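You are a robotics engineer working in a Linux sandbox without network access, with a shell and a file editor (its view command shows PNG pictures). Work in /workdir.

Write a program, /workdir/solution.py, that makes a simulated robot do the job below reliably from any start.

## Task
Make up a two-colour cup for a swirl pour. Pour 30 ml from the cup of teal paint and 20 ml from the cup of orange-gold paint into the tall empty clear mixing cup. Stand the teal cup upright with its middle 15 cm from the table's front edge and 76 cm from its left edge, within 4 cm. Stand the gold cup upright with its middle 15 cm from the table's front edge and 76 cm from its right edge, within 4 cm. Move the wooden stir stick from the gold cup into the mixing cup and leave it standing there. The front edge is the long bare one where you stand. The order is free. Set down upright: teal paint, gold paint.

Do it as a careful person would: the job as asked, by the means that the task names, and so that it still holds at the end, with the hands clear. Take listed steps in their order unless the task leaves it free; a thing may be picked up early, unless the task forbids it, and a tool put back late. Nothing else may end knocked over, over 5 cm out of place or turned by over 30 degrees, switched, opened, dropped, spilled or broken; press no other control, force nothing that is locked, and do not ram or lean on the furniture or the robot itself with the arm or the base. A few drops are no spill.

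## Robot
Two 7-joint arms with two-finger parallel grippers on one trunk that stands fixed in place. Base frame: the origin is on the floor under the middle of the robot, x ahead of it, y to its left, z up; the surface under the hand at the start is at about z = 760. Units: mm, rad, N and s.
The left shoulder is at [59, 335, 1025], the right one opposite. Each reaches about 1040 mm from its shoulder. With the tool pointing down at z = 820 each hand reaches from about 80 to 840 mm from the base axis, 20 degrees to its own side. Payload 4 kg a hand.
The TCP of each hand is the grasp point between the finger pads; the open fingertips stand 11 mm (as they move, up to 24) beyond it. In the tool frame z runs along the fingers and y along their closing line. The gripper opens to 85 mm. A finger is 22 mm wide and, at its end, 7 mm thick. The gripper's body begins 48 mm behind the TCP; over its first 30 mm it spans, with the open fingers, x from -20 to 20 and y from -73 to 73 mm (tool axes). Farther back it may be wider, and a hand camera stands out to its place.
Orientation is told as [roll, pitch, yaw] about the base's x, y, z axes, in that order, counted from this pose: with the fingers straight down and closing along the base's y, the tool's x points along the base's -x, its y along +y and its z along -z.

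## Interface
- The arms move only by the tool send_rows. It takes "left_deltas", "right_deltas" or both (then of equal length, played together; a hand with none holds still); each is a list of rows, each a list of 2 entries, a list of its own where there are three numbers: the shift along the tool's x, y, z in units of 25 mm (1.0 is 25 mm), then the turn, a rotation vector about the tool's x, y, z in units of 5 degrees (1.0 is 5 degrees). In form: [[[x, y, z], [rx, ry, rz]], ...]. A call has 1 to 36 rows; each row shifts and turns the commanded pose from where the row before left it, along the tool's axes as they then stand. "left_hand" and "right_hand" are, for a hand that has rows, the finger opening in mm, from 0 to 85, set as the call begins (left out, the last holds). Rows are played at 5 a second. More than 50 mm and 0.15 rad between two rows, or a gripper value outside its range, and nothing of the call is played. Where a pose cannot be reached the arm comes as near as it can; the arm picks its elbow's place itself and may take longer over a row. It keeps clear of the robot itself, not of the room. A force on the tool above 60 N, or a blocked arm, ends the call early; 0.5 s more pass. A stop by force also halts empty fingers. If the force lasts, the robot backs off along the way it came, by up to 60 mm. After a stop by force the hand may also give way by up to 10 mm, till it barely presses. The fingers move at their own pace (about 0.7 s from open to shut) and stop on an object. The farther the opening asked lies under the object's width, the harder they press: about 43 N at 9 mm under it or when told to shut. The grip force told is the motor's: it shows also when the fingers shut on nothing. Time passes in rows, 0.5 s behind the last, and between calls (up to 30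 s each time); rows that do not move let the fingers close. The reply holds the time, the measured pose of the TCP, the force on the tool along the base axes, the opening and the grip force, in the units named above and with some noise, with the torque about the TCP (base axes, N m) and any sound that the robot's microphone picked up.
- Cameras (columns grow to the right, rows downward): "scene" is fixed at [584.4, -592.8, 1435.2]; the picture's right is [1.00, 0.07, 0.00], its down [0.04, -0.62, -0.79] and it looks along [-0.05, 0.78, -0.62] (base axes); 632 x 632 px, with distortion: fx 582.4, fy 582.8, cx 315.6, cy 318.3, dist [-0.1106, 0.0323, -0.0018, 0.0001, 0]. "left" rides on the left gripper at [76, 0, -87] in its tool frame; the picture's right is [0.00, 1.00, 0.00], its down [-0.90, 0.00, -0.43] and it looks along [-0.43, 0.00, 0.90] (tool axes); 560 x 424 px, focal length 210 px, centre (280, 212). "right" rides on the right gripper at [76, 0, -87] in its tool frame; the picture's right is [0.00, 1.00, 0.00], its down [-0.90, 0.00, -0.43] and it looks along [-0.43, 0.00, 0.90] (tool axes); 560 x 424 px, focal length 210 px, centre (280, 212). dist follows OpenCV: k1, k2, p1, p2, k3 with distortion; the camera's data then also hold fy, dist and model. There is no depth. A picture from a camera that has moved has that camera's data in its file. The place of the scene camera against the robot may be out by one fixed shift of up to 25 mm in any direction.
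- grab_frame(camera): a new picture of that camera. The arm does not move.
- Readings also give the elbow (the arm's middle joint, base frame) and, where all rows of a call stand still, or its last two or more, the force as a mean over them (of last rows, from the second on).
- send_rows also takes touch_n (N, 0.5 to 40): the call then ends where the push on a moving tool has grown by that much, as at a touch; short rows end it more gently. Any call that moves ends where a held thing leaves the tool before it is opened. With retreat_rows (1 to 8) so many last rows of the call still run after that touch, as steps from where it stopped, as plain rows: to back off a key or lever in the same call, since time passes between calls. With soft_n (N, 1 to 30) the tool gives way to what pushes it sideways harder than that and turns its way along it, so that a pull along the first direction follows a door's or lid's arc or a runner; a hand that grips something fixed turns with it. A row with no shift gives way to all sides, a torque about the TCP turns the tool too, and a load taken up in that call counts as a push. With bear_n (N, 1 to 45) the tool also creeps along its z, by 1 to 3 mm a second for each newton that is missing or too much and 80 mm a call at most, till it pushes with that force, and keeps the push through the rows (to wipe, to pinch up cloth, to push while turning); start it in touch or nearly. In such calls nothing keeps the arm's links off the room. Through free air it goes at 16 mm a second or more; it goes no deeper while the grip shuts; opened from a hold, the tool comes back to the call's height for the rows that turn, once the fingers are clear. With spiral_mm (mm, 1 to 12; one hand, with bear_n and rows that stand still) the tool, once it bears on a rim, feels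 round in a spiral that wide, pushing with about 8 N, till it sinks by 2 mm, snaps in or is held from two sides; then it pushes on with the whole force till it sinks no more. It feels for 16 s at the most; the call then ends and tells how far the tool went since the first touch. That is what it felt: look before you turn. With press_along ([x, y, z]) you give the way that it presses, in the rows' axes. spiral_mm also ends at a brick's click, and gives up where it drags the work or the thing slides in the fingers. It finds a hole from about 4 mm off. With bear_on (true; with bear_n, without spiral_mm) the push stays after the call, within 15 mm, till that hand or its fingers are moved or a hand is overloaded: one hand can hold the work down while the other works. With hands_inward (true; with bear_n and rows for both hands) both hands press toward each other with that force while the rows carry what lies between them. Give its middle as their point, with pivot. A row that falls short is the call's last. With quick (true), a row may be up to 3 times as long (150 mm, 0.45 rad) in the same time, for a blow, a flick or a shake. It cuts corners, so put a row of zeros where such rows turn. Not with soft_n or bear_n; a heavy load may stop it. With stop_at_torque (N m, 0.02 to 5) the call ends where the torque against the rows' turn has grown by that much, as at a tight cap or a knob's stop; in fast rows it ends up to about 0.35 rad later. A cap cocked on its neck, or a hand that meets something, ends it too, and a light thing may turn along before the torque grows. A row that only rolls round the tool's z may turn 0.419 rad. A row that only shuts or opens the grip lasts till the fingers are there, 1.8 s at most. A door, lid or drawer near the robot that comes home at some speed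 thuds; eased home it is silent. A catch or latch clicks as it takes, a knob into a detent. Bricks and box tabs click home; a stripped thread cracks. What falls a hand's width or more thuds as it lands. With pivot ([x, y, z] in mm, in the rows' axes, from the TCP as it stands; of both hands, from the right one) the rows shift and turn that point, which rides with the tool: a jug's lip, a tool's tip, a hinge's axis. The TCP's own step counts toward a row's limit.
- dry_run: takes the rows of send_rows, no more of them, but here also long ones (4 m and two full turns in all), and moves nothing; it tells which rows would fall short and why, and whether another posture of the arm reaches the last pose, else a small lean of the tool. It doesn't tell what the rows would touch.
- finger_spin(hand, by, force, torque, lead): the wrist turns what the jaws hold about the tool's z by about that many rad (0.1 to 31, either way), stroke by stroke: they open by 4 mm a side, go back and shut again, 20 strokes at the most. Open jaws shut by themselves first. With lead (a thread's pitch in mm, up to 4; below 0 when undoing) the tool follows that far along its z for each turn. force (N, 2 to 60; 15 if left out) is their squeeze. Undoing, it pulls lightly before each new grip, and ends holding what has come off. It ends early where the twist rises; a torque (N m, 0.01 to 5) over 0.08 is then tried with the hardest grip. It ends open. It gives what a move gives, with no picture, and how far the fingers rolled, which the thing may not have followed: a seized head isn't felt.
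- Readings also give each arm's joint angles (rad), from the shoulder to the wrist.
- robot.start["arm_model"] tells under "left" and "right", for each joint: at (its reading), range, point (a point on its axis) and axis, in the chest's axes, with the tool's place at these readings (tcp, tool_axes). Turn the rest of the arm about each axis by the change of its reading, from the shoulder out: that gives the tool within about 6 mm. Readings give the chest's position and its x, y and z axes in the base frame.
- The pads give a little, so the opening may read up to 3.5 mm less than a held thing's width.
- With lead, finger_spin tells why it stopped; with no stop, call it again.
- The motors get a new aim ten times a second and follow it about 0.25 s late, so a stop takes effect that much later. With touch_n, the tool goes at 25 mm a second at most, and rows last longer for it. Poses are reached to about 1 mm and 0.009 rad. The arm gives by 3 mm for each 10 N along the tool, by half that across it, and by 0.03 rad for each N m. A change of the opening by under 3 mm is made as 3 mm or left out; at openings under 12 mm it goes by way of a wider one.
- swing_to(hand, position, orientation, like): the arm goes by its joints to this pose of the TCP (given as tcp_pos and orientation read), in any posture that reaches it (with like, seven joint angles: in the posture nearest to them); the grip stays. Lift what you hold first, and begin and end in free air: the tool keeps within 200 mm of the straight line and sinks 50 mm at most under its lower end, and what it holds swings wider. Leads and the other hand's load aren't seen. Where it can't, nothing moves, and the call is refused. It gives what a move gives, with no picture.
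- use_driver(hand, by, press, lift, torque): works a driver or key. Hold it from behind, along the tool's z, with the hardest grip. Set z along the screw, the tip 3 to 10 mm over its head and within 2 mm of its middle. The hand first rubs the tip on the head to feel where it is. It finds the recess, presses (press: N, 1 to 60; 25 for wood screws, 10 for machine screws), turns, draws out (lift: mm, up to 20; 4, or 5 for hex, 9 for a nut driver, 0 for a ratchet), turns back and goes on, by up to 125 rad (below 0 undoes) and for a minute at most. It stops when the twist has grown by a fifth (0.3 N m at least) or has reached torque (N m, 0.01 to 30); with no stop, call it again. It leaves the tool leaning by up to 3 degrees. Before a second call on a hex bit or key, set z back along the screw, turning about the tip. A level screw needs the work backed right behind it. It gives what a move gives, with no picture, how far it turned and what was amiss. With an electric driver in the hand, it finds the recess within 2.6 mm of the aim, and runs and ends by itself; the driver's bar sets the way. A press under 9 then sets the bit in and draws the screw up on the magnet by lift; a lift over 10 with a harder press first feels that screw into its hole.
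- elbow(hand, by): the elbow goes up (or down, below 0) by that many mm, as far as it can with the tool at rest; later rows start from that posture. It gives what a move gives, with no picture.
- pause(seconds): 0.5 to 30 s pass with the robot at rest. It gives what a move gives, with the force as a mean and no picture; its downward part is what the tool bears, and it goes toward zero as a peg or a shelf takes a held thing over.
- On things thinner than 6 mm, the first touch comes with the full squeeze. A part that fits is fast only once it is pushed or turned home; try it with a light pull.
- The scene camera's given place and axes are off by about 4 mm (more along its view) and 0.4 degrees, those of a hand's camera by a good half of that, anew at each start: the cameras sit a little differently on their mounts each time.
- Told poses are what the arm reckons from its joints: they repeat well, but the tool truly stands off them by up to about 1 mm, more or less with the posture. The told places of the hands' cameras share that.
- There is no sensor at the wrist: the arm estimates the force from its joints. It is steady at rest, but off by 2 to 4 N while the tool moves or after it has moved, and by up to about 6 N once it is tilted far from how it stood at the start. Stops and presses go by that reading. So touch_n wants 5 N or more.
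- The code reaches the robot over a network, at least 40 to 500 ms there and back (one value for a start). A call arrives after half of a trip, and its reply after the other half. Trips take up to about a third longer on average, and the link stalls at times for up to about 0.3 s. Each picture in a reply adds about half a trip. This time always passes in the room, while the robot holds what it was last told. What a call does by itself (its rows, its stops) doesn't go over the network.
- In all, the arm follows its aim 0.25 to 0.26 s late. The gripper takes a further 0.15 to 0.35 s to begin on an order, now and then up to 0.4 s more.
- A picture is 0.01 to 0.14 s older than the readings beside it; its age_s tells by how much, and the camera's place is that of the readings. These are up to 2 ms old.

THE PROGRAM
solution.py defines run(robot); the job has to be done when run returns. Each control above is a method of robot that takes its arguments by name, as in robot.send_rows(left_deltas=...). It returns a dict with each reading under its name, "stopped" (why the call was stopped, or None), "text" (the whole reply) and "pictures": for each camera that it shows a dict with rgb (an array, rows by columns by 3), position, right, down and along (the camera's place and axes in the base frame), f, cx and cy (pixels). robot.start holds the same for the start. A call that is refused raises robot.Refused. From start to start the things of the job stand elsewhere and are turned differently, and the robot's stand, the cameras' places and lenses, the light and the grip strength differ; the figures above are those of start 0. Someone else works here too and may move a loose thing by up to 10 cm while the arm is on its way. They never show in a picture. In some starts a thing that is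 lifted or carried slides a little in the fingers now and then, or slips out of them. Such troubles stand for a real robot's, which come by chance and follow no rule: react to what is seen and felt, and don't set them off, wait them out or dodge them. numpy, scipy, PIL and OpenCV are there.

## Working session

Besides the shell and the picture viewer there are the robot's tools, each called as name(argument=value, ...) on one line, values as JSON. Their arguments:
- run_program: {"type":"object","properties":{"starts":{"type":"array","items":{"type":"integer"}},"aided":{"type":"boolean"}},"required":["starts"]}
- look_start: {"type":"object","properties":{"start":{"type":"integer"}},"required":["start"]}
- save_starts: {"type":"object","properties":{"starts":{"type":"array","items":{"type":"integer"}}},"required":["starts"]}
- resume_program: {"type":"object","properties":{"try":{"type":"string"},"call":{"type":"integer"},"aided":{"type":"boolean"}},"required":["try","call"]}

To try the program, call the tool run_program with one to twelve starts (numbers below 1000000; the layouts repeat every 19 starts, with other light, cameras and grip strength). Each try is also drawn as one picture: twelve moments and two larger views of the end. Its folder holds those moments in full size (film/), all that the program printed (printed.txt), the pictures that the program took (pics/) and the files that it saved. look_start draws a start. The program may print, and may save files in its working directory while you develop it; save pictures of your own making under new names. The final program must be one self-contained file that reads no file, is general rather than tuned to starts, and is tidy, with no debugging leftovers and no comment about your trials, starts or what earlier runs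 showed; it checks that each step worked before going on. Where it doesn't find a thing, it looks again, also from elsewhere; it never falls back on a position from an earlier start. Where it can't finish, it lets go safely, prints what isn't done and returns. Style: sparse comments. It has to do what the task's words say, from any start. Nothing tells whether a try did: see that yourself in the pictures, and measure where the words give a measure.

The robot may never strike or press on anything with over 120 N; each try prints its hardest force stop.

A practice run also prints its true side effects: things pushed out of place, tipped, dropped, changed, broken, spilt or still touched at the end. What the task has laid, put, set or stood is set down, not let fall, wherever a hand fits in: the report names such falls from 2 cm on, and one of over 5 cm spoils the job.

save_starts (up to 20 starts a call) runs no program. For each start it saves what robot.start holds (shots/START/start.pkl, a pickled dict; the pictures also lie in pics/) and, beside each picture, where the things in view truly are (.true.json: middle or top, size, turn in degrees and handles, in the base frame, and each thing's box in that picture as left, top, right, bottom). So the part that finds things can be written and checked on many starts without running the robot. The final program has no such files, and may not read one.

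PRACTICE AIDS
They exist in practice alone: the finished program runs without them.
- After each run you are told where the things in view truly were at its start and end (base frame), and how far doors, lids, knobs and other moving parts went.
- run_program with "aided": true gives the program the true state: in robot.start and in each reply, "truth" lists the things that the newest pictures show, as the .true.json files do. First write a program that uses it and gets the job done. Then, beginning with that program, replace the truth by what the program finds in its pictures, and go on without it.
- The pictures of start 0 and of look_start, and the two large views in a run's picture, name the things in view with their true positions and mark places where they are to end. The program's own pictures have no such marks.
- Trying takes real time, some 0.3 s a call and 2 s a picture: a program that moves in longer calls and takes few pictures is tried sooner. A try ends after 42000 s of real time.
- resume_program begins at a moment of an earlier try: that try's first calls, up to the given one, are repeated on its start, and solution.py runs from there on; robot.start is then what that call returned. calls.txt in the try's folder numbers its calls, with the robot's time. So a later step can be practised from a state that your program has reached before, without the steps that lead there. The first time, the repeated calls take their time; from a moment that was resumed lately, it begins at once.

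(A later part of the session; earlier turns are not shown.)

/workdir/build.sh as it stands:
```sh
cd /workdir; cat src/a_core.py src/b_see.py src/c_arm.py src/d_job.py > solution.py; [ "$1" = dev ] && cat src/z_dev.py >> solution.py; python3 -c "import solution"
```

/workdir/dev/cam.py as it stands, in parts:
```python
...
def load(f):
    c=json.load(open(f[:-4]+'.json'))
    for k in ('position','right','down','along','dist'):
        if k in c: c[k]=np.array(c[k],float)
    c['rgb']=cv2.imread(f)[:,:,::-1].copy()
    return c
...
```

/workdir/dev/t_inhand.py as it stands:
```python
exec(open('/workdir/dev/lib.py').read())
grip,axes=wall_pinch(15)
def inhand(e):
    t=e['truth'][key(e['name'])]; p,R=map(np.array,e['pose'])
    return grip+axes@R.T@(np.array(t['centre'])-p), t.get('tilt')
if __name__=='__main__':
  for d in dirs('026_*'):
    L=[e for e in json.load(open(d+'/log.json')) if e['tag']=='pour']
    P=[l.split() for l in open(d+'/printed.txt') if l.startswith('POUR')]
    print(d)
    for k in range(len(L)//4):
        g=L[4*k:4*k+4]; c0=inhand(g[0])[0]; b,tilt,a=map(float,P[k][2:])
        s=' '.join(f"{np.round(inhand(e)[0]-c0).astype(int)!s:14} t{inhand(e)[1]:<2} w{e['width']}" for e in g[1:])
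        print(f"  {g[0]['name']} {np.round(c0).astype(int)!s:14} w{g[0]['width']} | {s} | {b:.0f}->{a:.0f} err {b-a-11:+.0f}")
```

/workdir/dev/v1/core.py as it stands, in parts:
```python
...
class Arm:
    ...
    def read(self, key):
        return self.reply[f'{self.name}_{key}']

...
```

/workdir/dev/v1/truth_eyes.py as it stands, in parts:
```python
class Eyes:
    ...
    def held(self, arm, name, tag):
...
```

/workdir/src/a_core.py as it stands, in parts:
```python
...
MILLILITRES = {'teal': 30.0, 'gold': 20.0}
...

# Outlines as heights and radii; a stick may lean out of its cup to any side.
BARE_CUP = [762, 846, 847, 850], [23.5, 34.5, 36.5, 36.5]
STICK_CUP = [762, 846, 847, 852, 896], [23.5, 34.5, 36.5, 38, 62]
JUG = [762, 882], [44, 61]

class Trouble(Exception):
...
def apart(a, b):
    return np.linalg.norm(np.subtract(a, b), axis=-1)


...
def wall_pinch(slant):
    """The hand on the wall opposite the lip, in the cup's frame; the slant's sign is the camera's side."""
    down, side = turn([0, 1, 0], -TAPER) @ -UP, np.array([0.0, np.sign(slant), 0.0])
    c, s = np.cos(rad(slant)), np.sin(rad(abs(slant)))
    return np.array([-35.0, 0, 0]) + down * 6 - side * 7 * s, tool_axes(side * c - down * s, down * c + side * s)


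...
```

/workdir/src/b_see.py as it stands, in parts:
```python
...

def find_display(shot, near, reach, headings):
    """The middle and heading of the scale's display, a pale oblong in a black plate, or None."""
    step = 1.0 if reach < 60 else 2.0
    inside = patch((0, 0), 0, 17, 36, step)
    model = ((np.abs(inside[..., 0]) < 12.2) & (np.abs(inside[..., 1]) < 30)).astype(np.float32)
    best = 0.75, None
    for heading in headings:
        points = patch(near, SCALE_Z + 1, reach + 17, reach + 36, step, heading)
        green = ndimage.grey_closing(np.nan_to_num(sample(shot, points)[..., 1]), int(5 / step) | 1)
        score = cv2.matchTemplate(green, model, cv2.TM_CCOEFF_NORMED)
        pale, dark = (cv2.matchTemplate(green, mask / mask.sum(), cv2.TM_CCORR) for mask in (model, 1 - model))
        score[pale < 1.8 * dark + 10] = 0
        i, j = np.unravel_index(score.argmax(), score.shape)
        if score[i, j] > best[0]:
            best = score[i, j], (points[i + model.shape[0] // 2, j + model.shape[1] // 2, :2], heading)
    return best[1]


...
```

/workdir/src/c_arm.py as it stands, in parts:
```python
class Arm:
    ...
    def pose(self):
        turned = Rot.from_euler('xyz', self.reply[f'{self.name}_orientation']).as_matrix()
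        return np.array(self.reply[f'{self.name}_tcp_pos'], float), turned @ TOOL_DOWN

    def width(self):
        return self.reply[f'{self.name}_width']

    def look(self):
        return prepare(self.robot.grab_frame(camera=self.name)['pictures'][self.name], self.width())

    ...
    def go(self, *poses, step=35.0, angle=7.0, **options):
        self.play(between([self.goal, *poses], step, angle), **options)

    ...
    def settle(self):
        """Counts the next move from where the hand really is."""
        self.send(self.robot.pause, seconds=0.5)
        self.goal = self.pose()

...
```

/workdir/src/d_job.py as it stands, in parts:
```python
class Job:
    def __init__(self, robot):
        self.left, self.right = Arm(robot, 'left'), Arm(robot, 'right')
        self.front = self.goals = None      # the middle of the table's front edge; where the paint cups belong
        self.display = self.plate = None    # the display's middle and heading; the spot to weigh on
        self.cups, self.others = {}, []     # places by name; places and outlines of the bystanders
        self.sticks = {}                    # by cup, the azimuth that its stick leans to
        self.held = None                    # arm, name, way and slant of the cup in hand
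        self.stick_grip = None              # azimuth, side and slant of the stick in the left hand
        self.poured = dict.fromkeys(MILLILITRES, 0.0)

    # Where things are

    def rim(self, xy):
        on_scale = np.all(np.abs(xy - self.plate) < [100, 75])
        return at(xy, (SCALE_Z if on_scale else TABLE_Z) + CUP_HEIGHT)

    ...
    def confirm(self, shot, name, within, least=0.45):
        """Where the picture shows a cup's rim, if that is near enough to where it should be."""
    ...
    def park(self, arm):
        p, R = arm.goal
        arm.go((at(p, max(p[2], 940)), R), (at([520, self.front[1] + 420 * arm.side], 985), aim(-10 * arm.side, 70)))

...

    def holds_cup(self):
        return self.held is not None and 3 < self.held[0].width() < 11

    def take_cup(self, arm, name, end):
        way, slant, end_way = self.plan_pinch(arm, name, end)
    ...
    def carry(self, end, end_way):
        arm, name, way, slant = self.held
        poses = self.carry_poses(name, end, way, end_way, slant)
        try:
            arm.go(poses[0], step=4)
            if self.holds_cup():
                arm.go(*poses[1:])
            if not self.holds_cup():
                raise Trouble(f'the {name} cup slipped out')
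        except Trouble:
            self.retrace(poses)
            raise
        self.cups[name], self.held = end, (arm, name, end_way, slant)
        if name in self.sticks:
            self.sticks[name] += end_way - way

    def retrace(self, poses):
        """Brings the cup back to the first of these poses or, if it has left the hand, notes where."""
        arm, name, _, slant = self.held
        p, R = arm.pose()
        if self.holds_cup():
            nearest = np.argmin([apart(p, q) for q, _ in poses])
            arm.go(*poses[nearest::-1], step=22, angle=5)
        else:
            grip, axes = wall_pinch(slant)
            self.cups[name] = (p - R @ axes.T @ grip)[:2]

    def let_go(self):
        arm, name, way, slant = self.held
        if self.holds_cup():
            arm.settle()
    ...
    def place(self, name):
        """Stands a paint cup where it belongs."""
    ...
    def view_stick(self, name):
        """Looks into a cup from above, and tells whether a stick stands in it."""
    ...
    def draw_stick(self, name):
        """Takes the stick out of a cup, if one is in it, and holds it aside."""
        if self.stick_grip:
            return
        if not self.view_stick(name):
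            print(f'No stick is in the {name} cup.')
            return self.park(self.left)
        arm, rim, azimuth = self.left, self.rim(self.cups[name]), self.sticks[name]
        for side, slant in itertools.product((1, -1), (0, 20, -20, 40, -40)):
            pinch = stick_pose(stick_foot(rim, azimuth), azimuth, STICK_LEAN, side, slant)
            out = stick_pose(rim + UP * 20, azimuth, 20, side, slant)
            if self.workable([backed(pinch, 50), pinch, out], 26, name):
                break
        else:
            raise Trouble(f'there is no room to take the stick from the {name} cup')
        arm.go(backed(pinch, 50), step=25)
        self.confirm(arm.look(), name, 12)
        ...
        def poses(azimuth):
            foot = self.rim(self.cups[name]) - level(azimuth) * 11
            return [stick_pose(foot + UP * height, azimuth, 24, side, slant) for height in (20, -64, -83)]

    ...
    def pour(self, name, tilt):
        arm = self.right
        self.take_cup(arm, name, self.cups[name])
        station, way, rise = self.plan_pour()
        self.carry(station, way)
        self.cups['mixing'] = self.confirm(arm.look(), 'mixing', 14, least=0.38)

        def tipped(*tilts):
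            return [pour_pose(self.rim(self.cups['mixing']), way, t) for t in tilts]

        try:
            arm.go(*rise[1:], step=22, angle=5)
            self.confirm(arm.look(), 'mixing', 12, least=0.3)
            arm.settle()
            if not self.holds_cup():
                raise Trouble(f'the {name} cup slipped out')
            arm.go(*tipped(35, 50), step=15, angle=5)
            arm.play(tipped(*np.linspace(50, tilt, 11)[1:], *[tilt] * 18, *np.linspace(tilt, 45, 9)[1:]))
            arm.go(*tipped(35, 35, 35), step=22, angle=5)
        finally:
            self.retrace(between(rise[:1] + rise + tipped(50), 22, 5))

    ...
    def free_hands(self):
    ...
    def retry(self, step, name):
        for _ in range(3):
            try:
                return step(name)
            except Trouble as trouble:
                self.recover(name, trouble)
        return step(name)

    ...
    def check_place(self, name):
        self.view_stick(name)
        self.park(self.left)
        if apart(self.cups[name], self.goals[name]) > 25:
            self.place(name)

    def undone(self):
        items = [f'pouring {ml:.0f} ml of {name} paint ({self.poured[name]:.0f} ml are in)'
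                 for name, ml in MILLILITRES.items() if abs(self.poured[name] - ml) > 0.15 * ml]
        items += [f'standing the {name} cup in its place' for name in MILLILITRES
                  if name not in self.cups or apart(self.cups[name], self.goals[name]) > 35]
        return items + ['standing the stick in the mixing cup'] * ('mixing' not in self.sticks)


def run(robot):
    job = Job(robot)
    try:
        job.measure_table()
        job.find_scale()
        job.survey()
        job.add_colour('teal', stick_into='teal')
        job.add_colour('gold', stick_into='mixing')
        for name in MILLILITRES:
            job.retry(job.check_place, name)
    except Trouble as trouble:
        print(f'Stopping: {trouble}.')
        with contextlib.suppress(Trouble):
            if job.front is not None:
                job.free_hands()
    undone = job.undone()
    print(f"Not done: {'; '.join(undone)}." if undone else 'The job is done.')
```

```bash
cd /workdir; sed -i 's/(20,47)/(20,43)/' dev/t_turn4.py; python3 dev/t_turn4.py | tail -10; python3 - <<'E'
import numpy as np
np.set_printoptions(suppress=True,precision=2,linewidth=200)
D=np.load('/workdir/dev/pours.npy'); b,t,a,f,y,f2,t2,gold=D.T
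pred=124.45-13.325*np.log(a)+.469*np.log(b-a)   # tilt the model would need for what really came out
r=pred-t
o=np.argsort(f)
for i in o: print(int(f[i]),f'{r[i]:+.2f}',int(b[i]),int(a[i]),'G' if gold[i] else 'T',end=' | ')
print()
for name,X in (('lin',[np.log(a),np.log(b-a),gold,np.clip(f-16,0,None)]),('quad',[np.log(a),np.log(a/45)**2,np.log(b-a),gold,np.clip(f-16,0,None)]),('quad2',[np.log(a),np.log(a/45)**2,np.log(b-a),np.clip(f-18,0,None)]),('quad3',[np.log(a),np.log(a/45)**2,np.log(b-a),(f-10)**2/100])):
    X=np.column_stack([np.ones(len(a))]+X); c=np.linalg.lstsq(X,t,rcond=None)[0]; e=(X@c-t)
    print(name,c,'rms deg',e.std().round(2),'g',(e*a/13.3).std().round(2),np.abs(e*a/13.3).max().round(1))
E
```

```text
4001 095_right.png 21 -1.0; 4001 215_right.png 22 0.0; 
4002 096_right.png 15 -1.0; 4002 215_right.png 11 0.0; 
4003 097_right.png 15 0.0; 4003 216_right.png 18 0.0; 
4004 098_right.png 18 0.0; 4004 217_right.png 15 -1.0; 
4005 096_right.png 14 1.0; 4005 215_right.png 16 -1.0; 
4006 096_right.png 24 2.0; 4006 215_right.png 14 0.0; 
4007 096_right.png 10 0.0; 
4008 096_right.png 9 0.0; 4008 215_right.png 15 1.0; 
4009 096_right.png 14 0.0; 4009 216_right.png 15 -1.0; 
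4010 096_right.png 27 3.0; 4010 215_right.png 21 0.0; 
8 +0.48 79 66 T | 9 -0.34 55 45 T | 9 -0.47 42 32 G | 9 +0.00 62 51 T | 9 +0.00 68 57 G | 9 -0.00 67 56 G | 9 +0.48 78 65 T | 9 +0.28 66 54 T | 9 -0.29 65 55 T | 9 +0.00 66 33 T | 10 +0.00 59 48 T | 10 +0.00 53 42 T | 10 +0.00 36 25 G | 10 -0.83 46 37 G | 10 -0.44 45 35 T | 10 +0.70 80 66 T | 10 -0.34 55 45 T | 10 -0.44 45 35 G | 10 -0.41 47 37 G | 10 +0.00 43 32 T | 10 +0.51 74 61 T | 10 -0.31 61 51 T | 10 -0.59 35 25 G | 10 +0.00 56 45 G | 10 +0.00 51 40 T | 10 +0.00 80 47 T | 11 +0.85 89 74 T | 11 +0.25 74 62 T | 11 -0.40 48 38 T | 11 -0.00 38 27 T | 11 +0.48 78 65 T | 11 -0.74 51 42 G | 11 -0.00 40 29 T | 11 +0.50 40 28 T | 11 -0.30 62 52 T | 11 -0.36 52 42 T | 11 +0.00 65 54 T | 11 -0.34 56 46 G | 11 +0.27 69 57 G | 11 -0.00 54 43 T | 11 +0.00 68 46 G | 12 -0.31 61 51 G | 12 -0.38 50 40 T | 12 -0.40 48 38 G | 12 -0.00 57 46 G | 12 +0.00 64 53 T | 12 +0.00 37 26 G | 12 +0.69 32 20 G | 12 -0.41 47 37 G | 12 -0.00 35 24 G | 12 -0.00 57 46 G | 12 -0.00 46 35 G | 12 -0.29 66 56 G | 12 -0.45 43 33 T | 13 -0.00 54 43 T | 13 +0.50 75 62 T | 13 -0.00 42 31 T | 13 +0.26 71 59 T | 13 -0.42 46 36 G | 14 -0.00 66 55 T | 14 -0.33 57 47 G | 14 +0.84 90 75 T | 14 +0.00 59 37 G | 14 +0.00 90 57 T | 14 +0.39 69 35 T | 15 +0.00 74 41 T | 15 -0.33 65 44 G | 15 +0.29 72 49 G | 15 -0.29 72 51 G | 15 -0.29 80 48 T | 16 -0.37 60 39 G | 16 +0.00 51 40 T | 16 -0.25 75 65 T | 17 +0.00 59 48 G | 17 +0.56 37 25 G | 18 +0.00 57 35 G | 18 +0.00 78 45 T | 18 +0.43 45 33 T | 19 +0.00 37 26 G | 21 -0.00 38 27 G | 21 +0.00 59 37 G | 21 -0.36 71 39 T | 22 +0.00 57 35 G | 24 +0.32 59 47 G | 24 +0.58 82 47 T | 27 +1.03 75 39 T | 28 +1.62 82 64 T | 29 +1.17 65 50 T | 
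lin [125.72 -13.61   0.38   0.18  -0.08] rms deg 0.32 g 1.13 3.7
quad [127.83 -14.06  -2.26   0.29   0.15  -0.08] rms deg 0.24 g 0.78 3.1
quad2 [128.21 -14.11  -2.29   0.25  -0.1 ] rms deg 0.24 g 0.78 2.9
quad3 [128.24 -14.14  -2.29   0.29  -0.31] rms deg 0.24 g 0.81 3.4
```

```bash
cd /workdir; python3 - <<'E'
def edit(p, *pairs):
    s=open(p).read()
    for a,b in pairs:
        assert s.count(a)==1,(p,a,s.count(a))
        s=s.replace(a,b)
    open(p,'w').write(s)
edit('src/a_core.py',("JUG = [762, 882], [44, 61]","JUG = [762, 882, 898], [44, 61, 58]"),
 ("# Outlines as heights and radii; a stick may lean out of its cup to any side.","# Outlines as heights and radii; a stick may lean out of a cup or the jug to any side."))
edit('src/b_see.py',('''def find_display(shot, near''','''def gained_tilt(shot):
    """The tilt that a held cup gains by having turned in the fingers; its dark foot then stands higher in the picture."""
    u, v = int(shot['cx']), int(shot['cy'])
    column = shot['rgb'][v - 48:v + 10, u + 16:u + 28].mean((1, 2))
    dark = np.flatnonzero(column < 0.75 * np.median(column[:8]))
    return float(np.clip(0.15 * (27 - dark[0]), 0, 1.5)) if len(dark) else 0.0


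def find_display(shot, near'''))
edit('src/d_job.py',
('''        self.poured = dict.fromkeys(MILLILITRES, 0.0)
''','''        self.poured = dict.fromkeys(MILLILITRES, 0.0)
        self.placed = set()
'''),
('''    def holds_cup(self):
        return self.held is not None and 3 < self.held[0].width() < 11
''','''    def holds_cup(self):
        """Whether a cup's wall is between the pads, and not just its rolled rim."""
        return self.held is not None and 4.3 < self.held[0].width() < 11
'''),
('''                arm.go(*poses[1:])
            if not self.holds_cup():
                raise Trouble(f'the {name} cup slipped out')
        except Trouble:
            self.retrace(poses)
            raise
''','''                arm.go(*poses[1:])
        except Trouble:
            self.retrace(poses)
            raise
        if not self.holds_cup():
            self.note_slip()
            raise Trouble(f'the {name} cup slipped')
'''),
('''        """Brings the cup back to the first of these poses or, if it has left the hand, notes where."""
        arm, name, _, slant = self.held
        p, R = arm.pose()
        if self.holds_cup():
            nearest = np.argmin([apart(p, q) for q, _ in poses])
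            arm.go(*poses[nearest::-1], step=22, angle=5)
        else:
            grip, axes = wall_pinch(slant)
            self.cups[name] = (p - R @ axes.T @ grip)[:2]

    def let_go(self):
        arm, name, way, slant = self.held
''','''        """Brings the cup back to the first of these poses, if any of it is still in the fingers."""
        arm = self.held[0]
        if arm.width() < 2:
            return self.note_slip()
        nearest = np.argmin([apart(arm.pose()[0], p) for p, _ in poses])
        arm.go(*poses[nearest::-1], step=22, angle=5)

    def note_slip(self):
        arm, name, _, slant = self.held
        (p, R), (grip, axes) = arm.pose(), wall_pinch(slant)
        self.cups[name] = (p - R @ axes.T @ grip)[:2]

    def let_go(self):
        arm, name, way, slant = self.held
        # A cup that has slipped down to its rim already rests on its foot, and pressing would tip it.
'''),
('''            self.confirm(arm.look(), 'mixing', 12, least=0.3)
            arm.settle()
            if not self.holds_cup():
                raise Trouble(f'the {name} cup slipped out')
''','''            shot = arm.look()
            self.confirm(shot, 'mixing', 12, least=0.3)
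            tilt -= gained_tilt(shot)
            arm.settle()
            if not self.holds_cup():
                raise Trouble(f'the {name} cup slipped')
'''),
('''        self.view_stick(name)
        self.park(self.left)
        if apart(self.cups[name], self.goals[name]) > 25:
            self.place(name)
''','''        self.place(name)
        self.view_stick(name)
        self.park(self.left)
        self.placed.add(name)

    def check_places(self):
        for name in MILLILITRES:
            try:
                self.retry(self.check_place, name)
            except Trouble as trouble:
                print(f'Giving up on the place of the {name} cup: {trouble}.')
                self.free_hands()
'''),
('''        items += [f'standing the {name} cup in its place' for name in MILLILITRES
                  if name not in self.cups or apart(self.cups[name], self.goals[name]) > 35]
''','''        items += [f'standing the {name} cup in its place' for name in MILLILITRES if name not in self.placed]
'''),
('''        for name in MILLILITRES:
            job.retry(job.check_place, name)
    except''','''        job.check_places()
    except'''))
E
python3 dev/t_plan2.py | grep -v "^2[49]0 .*teal"
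```

```text
240 -50 gold 15/-8/0 645 19 7 | 15/0/0 661 14 8 | 15/-4/0 653 15 8 | 15/-8/0 646 18 6 | 15/-8/0 647 18 7 0.0s
240 0 gold 15/-12/0 650 19 7 | 15/-16/0 645 15 7 | 15/-12/0 654 17 7 | 15/-12/0 648 20 7 | 15/-8/0 658 16 7 0.0s
240 50 gold 15/-16/0 659 20 7 | 15/-16/0 657 20 8 | 15/-12/0 665 14 7 | 15/-16/0 660 18 7 | 15/-12/0 667 16 7 0.0s
240 70 gold 15/-16/0 666 18 7 | 15/-8/0 679 13 7 | 15/-20/0 656 22 7 | 15/-20/0 658 21 6 | 15/-16/0 665 19 7 0.0s
290 -50 gold 15/-8/0 691 19 7 | 15/-4/0 699 18 7 | 15/-4/0 700 17 6 | 15/-16/0 673 16 7 | 15/-8/0 692 18 7 0.0s
290 0 gold 15/-12/0 696 19 6 | 15/-12/0 696 18 6 | 15/-12/0 696 17 6 | 15/-16/0 693 16 7 | 15/-12/0 698 16 7 0.0s
290 50 gold 15/-12/0 710 17 8 | 15/-16/0 699 19 7 | 15/-16/0 706 13 8 | 15/-16/0 703 15 6 | 15/-16/0 701 20 6 0.0s
290 70 gold 15/-16/0 710 19 7 | 15/-12/0 719 17 7 | 15/-16/0 709 19 7 | 15/-24/0 700 15 7 | 15/-20/0 704 16 7 0.0s
340 -50 teal -15/-28/0 713 8 13 | -15/-28/0 715 9 13 | -15/-24/0 719 7 12 | -15/-28/0 712 7 12 | -15/-28/0 716 12 13 0.0s
340 -50 gold 28/-16/0 714 7 5 | 28/-16/0 713 10 4 | -28/-64/0 641 7 22 | 28/-20/0 708 10 4 | -28/-64/0 644 6 21 0.2s
340 0 teal -15/-28/0 701 8 13 | -15/-28/0 701 8 14 | -15/-28/0 702 10 15 | -15/-28/0 702 15 15 | -15/-28/0 701 14 14 0.0s
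340 0 gold 28/-20/0 714 7 5 | 28/-20/0 715 6 2 | -15/-56/0 715 5 20 | -28/-64/0 655 7 23 | -15/-44/0 710 4 19 0.2s
340 50 teal -15/-28/0 691 7 14 | -15/-28/0 690 8 14 | -15/-28/0 692 8 14 | -15/-28/0 690 7 15 | -15/-8/0 721 4 10 0.1s
340 50 gold 28/-24/0 716 8 4 | -28/-60/0 669 5 22 | 28/-28/0 704 10 4 | 28/-24/0 715 7 5 | -28/-52/0 668 4 21 0.2s
340 70 teal -15/-28/0 688 7 14 | -15/-16/0 706 7 12 | -15/-16/0 707 4 12 | -15/-28/0 685 7 14 | -15/-12/0 711 7 12 0.1s
340 70 gold 28/-24/0 723 6 5 | -28/-48/0 677 7 22 | -28/-56/0 672 8 22 | -28/-56/0 673 8 22 | -28/-60/0 675 7 22 0.1s
360 -50 teal -15/-44/0 724 7 16 | -15/-40/0 723 8 15 | NONE | NONE | -15/-36/0 724 11 13 0.2s
360 -50 gold -15/-56/0 721 4 20 | -28/-64/0 661 7 22 | -15/-52/0 721 7 20 | -15/-60/0 723 4 21 | -15/-52/0 720 7 20 0.1s
360 0 teal -15/-28/0 719 8 13 | -15/-28/0 719 10 14 | -15/-28/0 715 4 13 | -15/-56/0 714 4 19 | -15/-52/0 709 7 17 0.1s
360 0 gold -28/-60/0 673 6 22 | 28/-28/0 714 8 2 | -28/-64/0 677 4 22 | -28/-60/0 674 4 22 | -28/-60/0 673 7 22 0.2s
360 50 teal -15/-28/0 710 7 14 | -15/-28/0 708 5 14 | -15/-28/0 708 8 13 | -15/-28/0 712 9 15 | -15/-28/0 708 5 14 0.1s
360 50 gold -28/-56/0 687 5 22 | -28/-56/0 685 7 22 | -28/-56/0 691 6 22 | -28/-60/0 686 4 22 | -28/-56/0 686 8 21 0.1s
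360 70 teal -15/-28/0 707 7 14 | -15/-16/0 723 2 14 | -15/-28/0 707 8 13 | -15/-24/0 713 4 14 | -15/-28/0 707 13 14 0.1s
360 70 gold -28/-56/0 693 6 22 | -28/-56/0 690 2 22 | -28/-52/0 695 4 20 | 28/-32/0 721 8 3 | -28/-56/0 691 4 22 0.2s
```

```bash
cd /workdir; ls; wc -l src/*; cat build.sh; cat src/a_core.py src/b_see.py
```

```text
build.sh
dev
pics
runs
shots
solution.py
src
start0
  180 src/a_core.py
  161 src/b_see.py
   84 src/c_arm.py
  490 src/d_job.py
   62 src/y_faults.py
   23 src/z_dev.py
 1000 total
cd /workdir; cat src/a_core.py src/b_see.py src/c_arm.py src/d_job.py > solution.py; [ "$1" = dev ] && cat src/z_dev.py >> solution.py; python3 -c "import solution"
"""Makes up a two-colour cup for a swirl pour.

A cup is held by a pinch on its wall, since it would dent in a grip from both sides. The paint is
dosed by weight: its cup is stood on the kitchen scale before and after each pour. The left hand
holds the cup's stir stick meanwhile. Lengths are in mm and angles in degrees, in the base frame.
"""
import contextlib
import itertools

import cv2
import numpy as np
from scipy import ndimage, signal
from scipy.spatial.transform import Rotation as Rot

rad = np.radians
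UP = np.array([0.0, 0.0, 1.0])
TOOL_DOWN = np.diag([-1.0, 1.0, -1.0])

MILLILITRES = {'teal': 30.0, 'gold': 20.0}
DENSITY = 1.1
FROM_FRONT, FROM_SIDE = 150.0, 760.0

TABLE_Z, SCALE_Z = 761.0, 780.0
CUP_HEIGHT, RIM_R, TAPER = 88.0, 36.5, 7.5
JUG_HEIGHT, JUG_R = 121.0, 60.0
STICK_LENGTH, STICK_LEAN = 150.0, 30.5
POUR_SLANT, STRADDLE, CARRY_HEIGHT = 15.0, 22.0, 16.0

# Outlines as heights and radii; a stick may lean out of a cup or the jug to any side.
BARE_CUP = [762, 846, 847, 850], [23.5, 34.5, 36.5, 36.5]
STICK_CUP = [762, 846, 847, 852, 896], [23.5, 34.5, 36.5, 38, 62]
JUG = [762, 882, 898], [44, 61, 58]


class Trouble(Exception):
    pass


# Geometry. A pose is the TCP's place and a matrix whose columns are the tool's axes.

def level(azimuth):
    return np.array([np.cos(rad(azimuth)), np.sin(rad(azimuth)), 0.0])


def bearing(v):
    return float(np.degrees(np.arctan2(v[1], v[0])))


def apart(a, b):
    return np.linalg.norm(np.subtract(a, b), axis=-1)


def at(xy, z):
    return np.array([xy[0], xy[1], z], float)


def turn(axis, degrees):
    return Rot.from_rotvec(np.multiply(axis, rad(degrees))).as_matrix()


def tool_axes(x, z):
    return np.column_stack([x, np.cross(z, x), z])


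def aim(heading, dip):
    """The fingers along a heading, dipped below level, with the camera on top."""
    return turn(level(heading + 90), dip) @ tool_axes(UP, level(heading))


def shifted(pose, by):
    return pose[0] + by, pose[1]


def backed(pose, by):
    return shifted(pose, -pose[1][:, 2] * by)


def between(poses, step, angle):
    """The poses after the first, filled in so that no step is longer than asked."""
    out = []
    for (p0, R0), (p1, R1) in zip(poses, poses[1:]):
        w = Rot.from_matrix(R1 @ R0.T).as_rotvec()
        n = max(1, int(np.ceil(max(apart(p0, p1) / step, np.linalg.norm(w) / rad(angle)) - 1e-6)))
        s = np.arange(1, n + 1)[:, None] / n
        out += zip(p0 + s * (p1 - p0), Rot.from_rotvec(s * w).as_matrix() @ R0)
    return out


def wall_pinch(slant):
    """The hand on the wall opposite the lip, in the cup's frame; the slant's sign is the camera's side."""
    down, side = turn([0, 1, 0], -TAPER) @ -UP, np.array([0.0, np.sign(slant), 0.0])
    c, s = np.cos(rad(slant)), np.sin(rad(abs(slant)))
    return np.array([-35.0, 0, 0]) + down * 6 - side * 7 * s, tool_axes(side * c - down * s, down * c + side * s)


def hold_pose(rim, way, slant=POUR_SLANT, tilt=0.0):
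    """The hand on a cup whose rim has its middle there and its lip that way."""
    cup = turn(level(way + 90), tilt) @ turn(UP, way)
    p, R = wall_pinch(slant)
    return rim + cup @ p, cup @ R


def way_out(hold, way):
    """Up along the cup's wall, and then back to where the camera sees the whole rim."""
    rise = UP - level(way) * np.tan(rad(TAPER))
    view = UP * 95 - level(bearing(hold[1][:, 0])) * 32
    return [shifted(hold, by) for by in (rise * 40, rise * 75, view)]


def pour_pose(rim, way, tilt):
    """The lip over the middle of another cup, as low as that one's rim allows."""
    lip = rim + UP * np.interp(tilt, [35, 50, 60, 70], [79, 41, 31, 25])
    return hold_pose(lip - turn(level(way + 90), tilt) @ level(way) * RIM_R, way, tilt=tilt)


def pour_tilt(grams, remaining):
    """The tilt, held for 3.6 s, that brings a cup of paint down to the remaining weight."""
    return 124.45 - 13.325 * np.log(max(remaining, 18)) + 0.469 * np.log(grams - remaining)


def stick_axes(azimuth, lean):
    """Columns: across the blade, through it, and along it towards its top."""
    return tool_axes(level(azimuth - 90), turn(level(azimuth + 90), lean) @ UP)


def stick_foot(rim, azimuth):
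    return rim - UP * 83 - level(azimuth) * 18.5


def stick_points(rim, azimuth, along, across):
    """Points on the blade of a stick that leans on a cup's rim."""
    along, across = np.meshgrid(along, across)
    return stick_foot(rim, azimuth) + np.dstack([across, 0 * across, along]) @ stick_axes(azimuth, STICK_LEAN).T


def stick_pose(foot, azimuth, lean, side, slant):
    """The pads on the faces of a stick's top; the fingers slant within the blade's plane."""
    across, _, along = stick_axes(azimuth, lean).T
    c, s = np.cos(rad(slant)), np.sin(rad(slant))
    return foot + along * (STICK_LENGTH - 4), tool_axes(across * side * c + along * s, across * side * s - along * c)


def hand_spheres(width, slant=None):
    """The hand, and a cup held at that slant, as spheres (x, y, z, radius) in the tool's frame."""
    j, tip = width / 2, np.interp(width, [0, 30, 64, 85], [24, 22.5, 17, 11])
    links = (j + 10, 48), (j + 22, 54), (j / 2 + 44, 76), (60, 100)
    half = [(x, j + 4, tip - d, 5) for x in (-6, 6) for d in (5, 14, 23, 32)]
    half += [(x, y, tip - d, 10) for x in (-5, 5) for y, d in links]
    half += [(0, 0, z, 41) for z in range(-100, -270, -28)]
    half += [(0, 0, -290, 56), (0, 0, -325, 56), (85, 0, -101, 22), (56, 28, -154, 26), (-38, 0, -103, 24)]
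    spheres = np.vstack([half, np.multiply(half, [1, -1, 1, 1])])
    if slant is None:
        return spheres
    p, R = wall_pinch(slant)
    rings = (4, 30.5), (30, 27), (56, 23), (82, 19)
    cup = [(*R.T @ (level(a) * r - UP * d - p), 6) for d, r in rings for a in range(0, 360, 20)]
    return np.vstack([spheres, cup])


def clearance(poses, spheres, obstacles):
    points = np.array([p + spheres[:, :3] @ R.T for p, R in poses])
    gap = np.inf
    for xy, (heights, radii) in obstacles:
        beside = apart(points[..., :2], xy) - np.interp(points[..., 2], heights, radii)
        above = points[..., 2] - heights[-1]
        gap = min(gap, (np.hypot(beside.clip(0), above.clip(0)) - spheres[:, 3]).min())
    return gap


def route(start, end, obstacles):
    """Points of a short way for a cup across the table, with one bend, well clear of what stands there."""
    bends = (start + end) / 2 + np.array(list(itertools.product(range(-300, 61, 30), range(-300, 301, 30))))
    s = np.linspace(0, 1, 30)[:, None, None]
    ways = np.concatenate([start + s * (bends - start), bends + s * (end - bends)])
    gaps = np.min([apart(ways, xy) - np.interp(850, *outline) for xy, outline in obstacles], 0) - RIM_R
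    steps = apart(ways[1:], ways[:-1])
    best = (steps * (1 + ((35 - gaps[1:]).clip(0) / 12) ** 2)).sum(0).argmin()
    along = np.r_[0, np.cumsum(steps[:, best])]
    marks = np.linspace(0, along[-1], int(along[-1] / 28) + 2)
    return np.column_stack([np.interp(marks, along, ways[:, best, k]) for k in (0, 1)])


# Seeing

DIGITS = """
..######.. ...####... ..#######. ..######.. .....###.. ########.. ..######.. ########## .#######.. .#######..
.####.###. ..#####... .###..###. .###.####. ....#####. ###....... .###..###. .######### ###...###. .###..###.
.##....### .##.###... .##....### .##....### ....#####. ##........ .##....... .......##. ##.....##. ###....##.
.##....### ....###... .......### .......### ...######. ##........ ###....... ......###. ##.....##. ###....###
###....### ....###... .......### .......##. ..##..###. ###....... ###....... ......##.. ###...###. ##.....###
###....### ....###... .......##. .....####. ..#...###. ########.. #######... .....##... .#######.. ###....###
###....### ....###... .....####. ....####.. .##...###. #########. #########. ....###... .#######.. ###...####
###....### ....###... ....####.. .....####. .#....###. ......###. ###...###. ....##.... ####.####. .#########
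###....### ....###... ...###.... .......##. ##....###. .......##. ###....### ...###.... ##.....##. ...#######
###....### ....###... ..###..... .......### ########## .......### ###....### ...###.... ##.....### .......###
.##....### ....###... .###...... .......### ########## .......##. ###....### ...##..... ##.....### .......##.
.###...##. ....###... .###...... ###....### ......###. ##....###. .##....##. ..###..... ###...###. .##...###.
..#######. ..######## ########## .########. ......###. ########.. .########. ..###..... #########. .#######..
...#####.. ..######## ########## ..######.. .......#.. .######... ..######.. ..###..... .#######.. ..#####...
"""


def prepare(shot, width):
    """The picture as floats with its colour cast taken out, and NaN where the hand is in the way."""
    side = np.array([[0, 227], [14, 250], [45, 280], [85, 281], [300, 440]]) + [20 + 0.9 * width, 0]
    outline = np.vstack([side, side[::-1] * [-1, 1]]) + [shot['cx'], 0]
    image = shot['rgb'].astype(np.float32)
    hand = cv2.fillPoly(np.zeros(image.shape[:2], np.uint8), [outline.astype(np.int32)], 1) > 0
    image *= 200 / np.percentile(image[~hand], 70, axis=0).clip(20)
    image[hand] = np.nan
    return {'rgb': image, **{k: np.asarray(shot[k], float) for k in ('position', 'right', 'down', 'along', 'f', 'cx', 'cy')}}


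def sample(shot, points, image=None):
    """What the picture, or an image made from it, shows at these points; NaN where they are not seen."""
    image = shot['rgb'] if image is None else image
    q = points - shot['position']
    depth = (q @ shot['along']).clip(1e-3)
    maps = [(shot[middle] + shot['f'] * (q @ shot[axis]) / depth).clip(-9, 9999).astype(np.float32).reshape(-1, q.shape[-2])
            for middle, axis in (('cx', 'right'), ('cy', 'down'))]
    values = cv2.remap(image, *maps, cv2.INTER_LINEAR, borderMode=cv2.BORDER_CONSTANT, borderValue=[np.nan] * 4)
    return values.reshape(q.shape[:-1] + image.shape[2:])


def patch(centre, z, ahead, across, step=1.0, heading=0.0):
    """Level points round a centre, laid out as seen from above with the heading at the top."""
    a, b = np.meshgrid(np.arange(ahead, -ahead - 1e-6, -step), np.arange(across, -across - 1e-6, -step), indexing='ij')
    return at(centre, z) + a[..., None] * level(heading) + b[..., None] * level(heading + 90)


def hsv(colours):
    row = np.nan_to_num(colours, nan=128.0).astype(np.float32).reshape(1, -1, 3) / 255
    return np.moveaxis(cv2.cvtColor(row, cv2.COLOR_RGB2HSV).reshape(colours.shape), -1, 0)


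def find_corner(shot, side):
    """The table's front corner on that side, where its top stands out from the floor along two edges."""
    grey = np.log(shot['rgb'].mean(2) + 10)
    best = 0.17, None
    for heading in range(-12, 13, 3):
        points = patch(shot['position'][:2] + [-120, 200 * side], TABLE_Z, 380, 380, 2, heading)[::-1, ::side]
        top = sample(shot, points, grey)
        edges = []
        for across, along in ((0, 1), (1, 0)):
            step = np.nan_to_num(np.roll(top, -2, across) - np.roll(top, 2, across)).clip(-0.4, 0.4)
            edge = ndimage.uniform_filter1d(step, 50, along, mode='constant')
            edges.append(np.roll(edge, -25, along) - np.roll(edge, 25, along).clip(0))
        score = ndimage.gaussian_filter(np.minimum(*edges), 1)
        if score.max() > best[0]:
            best = score.max(), points.reshape(-1, 3)[score.argmax(), :2]
    return best[1]


def ring_fit(shot, centre, z, reach, radius):
    """For each place round the centre, how well edges follow a level ring about it, and how much of it is seen."""
    size = int(radius) + 5
    grey = cv2.GaussianBlur(np.sqrt(shot['rgb'].mean(2) + 10), (0, 0), 0.7)
    dv, du = np.gradient(sample(shot, patch(centre, z, reach + size, reach + size), grey))
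    seen = np.isfinite(du + dv)
    if not seen.any():
        return np.zeros((2, 2 * reach + 1, 2 * reach + 1))
    slope = np.nan_to_num(du + 1j * dv)
    grain = np.percentile(np.abs(slope[seen]) ** 2, 30) + 1e-9
    edges = slope ** 2 / (ndimage.gaussian_filter(np.abs(slope) ** 2, 1.5) + 4 * grain)
    v, u = np.mgrid[-size:size + 1, -size:size + 1]
    ring = np.exp(-0.5 * ((np.hypot(u, v) - radius) / 1.5) ** 2)
    ring /= ring.sum()
    fit = signal.fftconvolve(edges, ring * np.exp(-2j * np.arctan2(v, u)), 'valid').real
    return np.array([fit, signal.fftconvolve(seen, ring, 'valid')])


def find_rims(shots, centre, z, reach, least, radius=RIM_R - 0.5, spacing=30):
    """Scores and middles of the rims at that height round a centre, best first."""
    fits, seen = np.swapaxes([ring_fit(shot, centre, z, reach, radius) for shot in shots], 0, 1)
    if len(shots) > 1:
        fits = ndimage.gaussian_filter(ndimage.grey_dilation(fits, (1, 3, 3)), (0, 1, 1))
    score = fits.sum(0) / seen.sum(0).clip(0.7 * min(len(shots), 2))
    peaks = (score == ndimage.maximum_filter(score, 2 * spacing + 1)) & (score > least)
    return sorted(zip(score[peaks], patch(centre, z, reach, reach)[peaks][:, :2]), key=lambda rim: -rim[0])


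def content(shots, rim):
    """What is in a cup: 'teal', 'gold', 'other' or 'nothing'."""
    body = np.array([patch(rim, rim[2] - depth, 15, 15, 3) for depth in (72, 58, 44)])
    hue, saturation, value = hsv(np.array([sample(shot, body) for shot in shots]))
    kinds = {'teal': (185 < hue) & (hue < 215) & (saturation > 0.55),
             'gold': (17 < hue) & (hue < 45) & (saturation > 0.7),
             'other': (saturation > 0.45) | (value < 0.35)}
    return next((kind for kind, hits in kinds.items() if hits.mean((1, 2, 3)).max() > 0.15), 'nothing')


def find_stick(shots, rim):
    """The azimuth of the wooden stick that leans out of a cup, or None."""
    azimuths = np.arange(-90, 270, 2)
    points = np.array([stick_points(rim, a, range(104, 146, 3), [-6, -3, 0, 3, 6, -15, -12, 12, 15]) for a in azimuths])
    hue, saturation, value = hsv(np.array([sample(shot, points) for shot in shots]))
    wood = (20 < hue) & (hue < 45) & (0.27 < saturation) & (saturation < 0.58) & (value > 0.3)
    score = wood[:, :, :5].mean((2, 3)) - wood[:, :, 5:].mean((2, 3))
    score = ndimage.gaussian_filter1d(score, 1.5, mode='wrap').max(0)
    return float(azimuths[score.argmax()]) if score.max() > 0.45 else None


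def gained_tilt(shot):
    """The tilt that a held cup gains by having turned in the fingers; its dark foot then stands higher in the picture."""
    u, v = int(shot['cx']), int(shot['cy'])
    column = shot['rgb'][v - 48:v + 10, u + 16:u + 28].mean((1, 2))
    dark = np.flatnonzero(column < 0.75 * np.median(column[:8]))
    return float(np.clip(0.15 * (27 - dark[0]), 0, 1.5)) if len(dark) else 0.0


def find_display(shot, near, reach, headings):
    """The middle and heading of the scale's display, a pale oblong in a black plate, or None."""
    step = 1.0 if reach < 60 else 2.0
    inside = patch((0, 0), 0, 17, 36, step)
    model = ((np.abs(inside[..., 0]) < 12.2) & (np.abs(inside[..., 1]) < 30)).astype(np.float32)
    best = 0.75, None
    for heading in headings:
        points = patch(near, SCALE_Z + 1, reach + 17, reach + 36, step, heading)
        green = ndimage.grey_closing(np.nan_to_num(sample(shot, points)[..., 1]), int(5 / step) | 1)
        score = cv2.matchTemplate(green, model, cv2.TM_CCOEFF_NORMED)
        pale, dark = (cv2.matchTemplate(green, mask / mask.sum(), cv2.TM_CCORR) for mask in (model, 1 - model))
        score[pale < 1.8 * dark + 10] = 0
        i, j = np.unravel_index(score.argmax(), score.shape)
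        if score[i, j] > best[0]:
            best = score[i, j], (points[i + model.shape[0] // 2, j + model.shape[1] // 2, :2], heading)
    return best[1]


def read_display(shot, centre, heading):
    """The number shown, or None where a digit is not plain."""
    ink = -np.nan_to_num(sample(shot, patch(centre, SCALE_Z + 1, 14, 32, 1 / 3, heading))[..., 1])
    ink = cv2.GaussianBlur(ink, (0, 0), 1.0)
    dots = np.array([[[c == '#' for c in word] for word in line.split()] for line in DIGITS.strip().split('\n')])
    glyphs = [np.kron(np.pad(dots[:, d], 1), np.ones((3, 3))).astype(np.float32) for d in range(10)]
    scores = np.array([cv2.matchTemplate(ink, cv2.GaussianBlur(g, (0, 0), 1.8), cv2.TM_CCOEFF_NORMED) for g in glyphs])
    for cells in ((16, 50, 84), (33, 67)):
        fits = np.array([scores[:, 5:21, x - 7:x + 8].max((1, 2)) for x in cells])
        second, first = np.sort(fits, axis=1).T[-2:]
        if first.min() > 0.8 and (first - second).min() > 0.03:
            return int(''.join(map(str, fits.argmax(1))))
    return None
```

```bash
cd /workdir; cat src/c_arm.py
```

```text
class Arm:
    def __init__(self, robot, name):
        self.robot, self.name, self.side = robot, name, 1 if name == 'left' else -1
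        self.shoulder = np.array([59.0, 335.0 * self.side, 1025.0])
        self.reply = robot.start
        self.goal = self.pose()

    def pose(self):
        turned = Rot.from_euler('xyz', self.reply[f'{self.name}_orientation']).as_matrix()
        return np.array(self.reply[f'{self.name}_tcp_pos'], float), turned @ TOOL_DOWN

    def width(self):
        return self.reply[f'{self.name}_width']

    def look(self):
        return prepare(self.robot.grab_frame(camera=self.name)['pictures'][self.name], self.width())

    def rows(self, poses):
        rows = [[(R0.T @ (p1 - p0) / 25).tolist(), (Rot.from_matrix(R0.T @ R1).as_rotvec() / rad(5)).tolist()]
                for (p0, R0), (p1, R1) in zip([self.goal] + poses, poses)]
        return {f'{self.name}_deltas': rows}

    def spans(self, poses):
        """A quick test of reach, by the wrist's distance from the shoulder."""
        return all(260 < apart(backed(pose, 310)[0], self.shoulder) < 724 for pose in poses)

    def reaches(self, poses):
        with contextlib.suppress(self.robot.Refused):
            some = poses[::-(len(poses) // 37 + 1)][::-1]
            return 'every row is in reach' in self.robot.dry_run(**self.rows(some))['text']
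        return False

    def send(self, control, **arguments):
        try:
            self.reply = control(**arguments)
        except self.robot.Refused as refusal:
            raise Trouble(f'a move of the {self.name} hand was refused ({refusal})') from refusal

    def play(self, poses, width=None, **options):
        if width is not None:
            options[f'{self.name}_hand'] = float(width)
        for i in range(0, len(poses), 36):
            part = poses[i:i + 36]
            self.send(self.robot.send_rows, **self.rows(part), **options)
            self.goal = part[-1]
            if self.reply['stopped'] or apart(self.pose()[0], self.goal[0]) > 8:
                self.goal = self.pose()
                raise Trouble(f"the {self.name} hand did not arrive ({self.reply['stopped'] or 'out of reach'})")

    def go(self, *poses, step=35.0, angle=7.0, **options):
        self.play(between([self.goal, *poses], step, angle), **options)

    def lower(self, pose):
        """Goes there gently, or only as far as a touch."""
        with contextlib.suppress(Trouble):
            self.go(pose, step=2.5, touch_n=6.0)

    @contextlib.contextmanager
    def or_back_to(self, *poses):
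        """Backs out through these poses if the work at hand goes wrong."""
        try:
            yield
        except Trouble:
            self.go(*poses, step=14)
            raise

    def grip(self, width):
        for _ in range(3):
            with contextlib.suppress(Trouble):
                return self.play([self.goal] * 2, width)

    def settle(self):
        """Counts the next move from where the hand really is."""
        self.send(self.robot.pause, seconds=0.5)
        self.goal = self.pose()

    def swing(self, p, R):
        """Goes there with the elbow up and out, and the wrist's joints mid-range."""
        self.send(self.robot.swing_to, hand=self.name, position=list(map(float, p)),
                  orientation=Rot.from_matrix(R @ TOOL_DOWN).as_euler('xyz').tolist(),
                  like=[-0.9, 0.4, -0.2, 1.5, 0.0, 1.0, 0.0])
        self.goal = self.pose()
```

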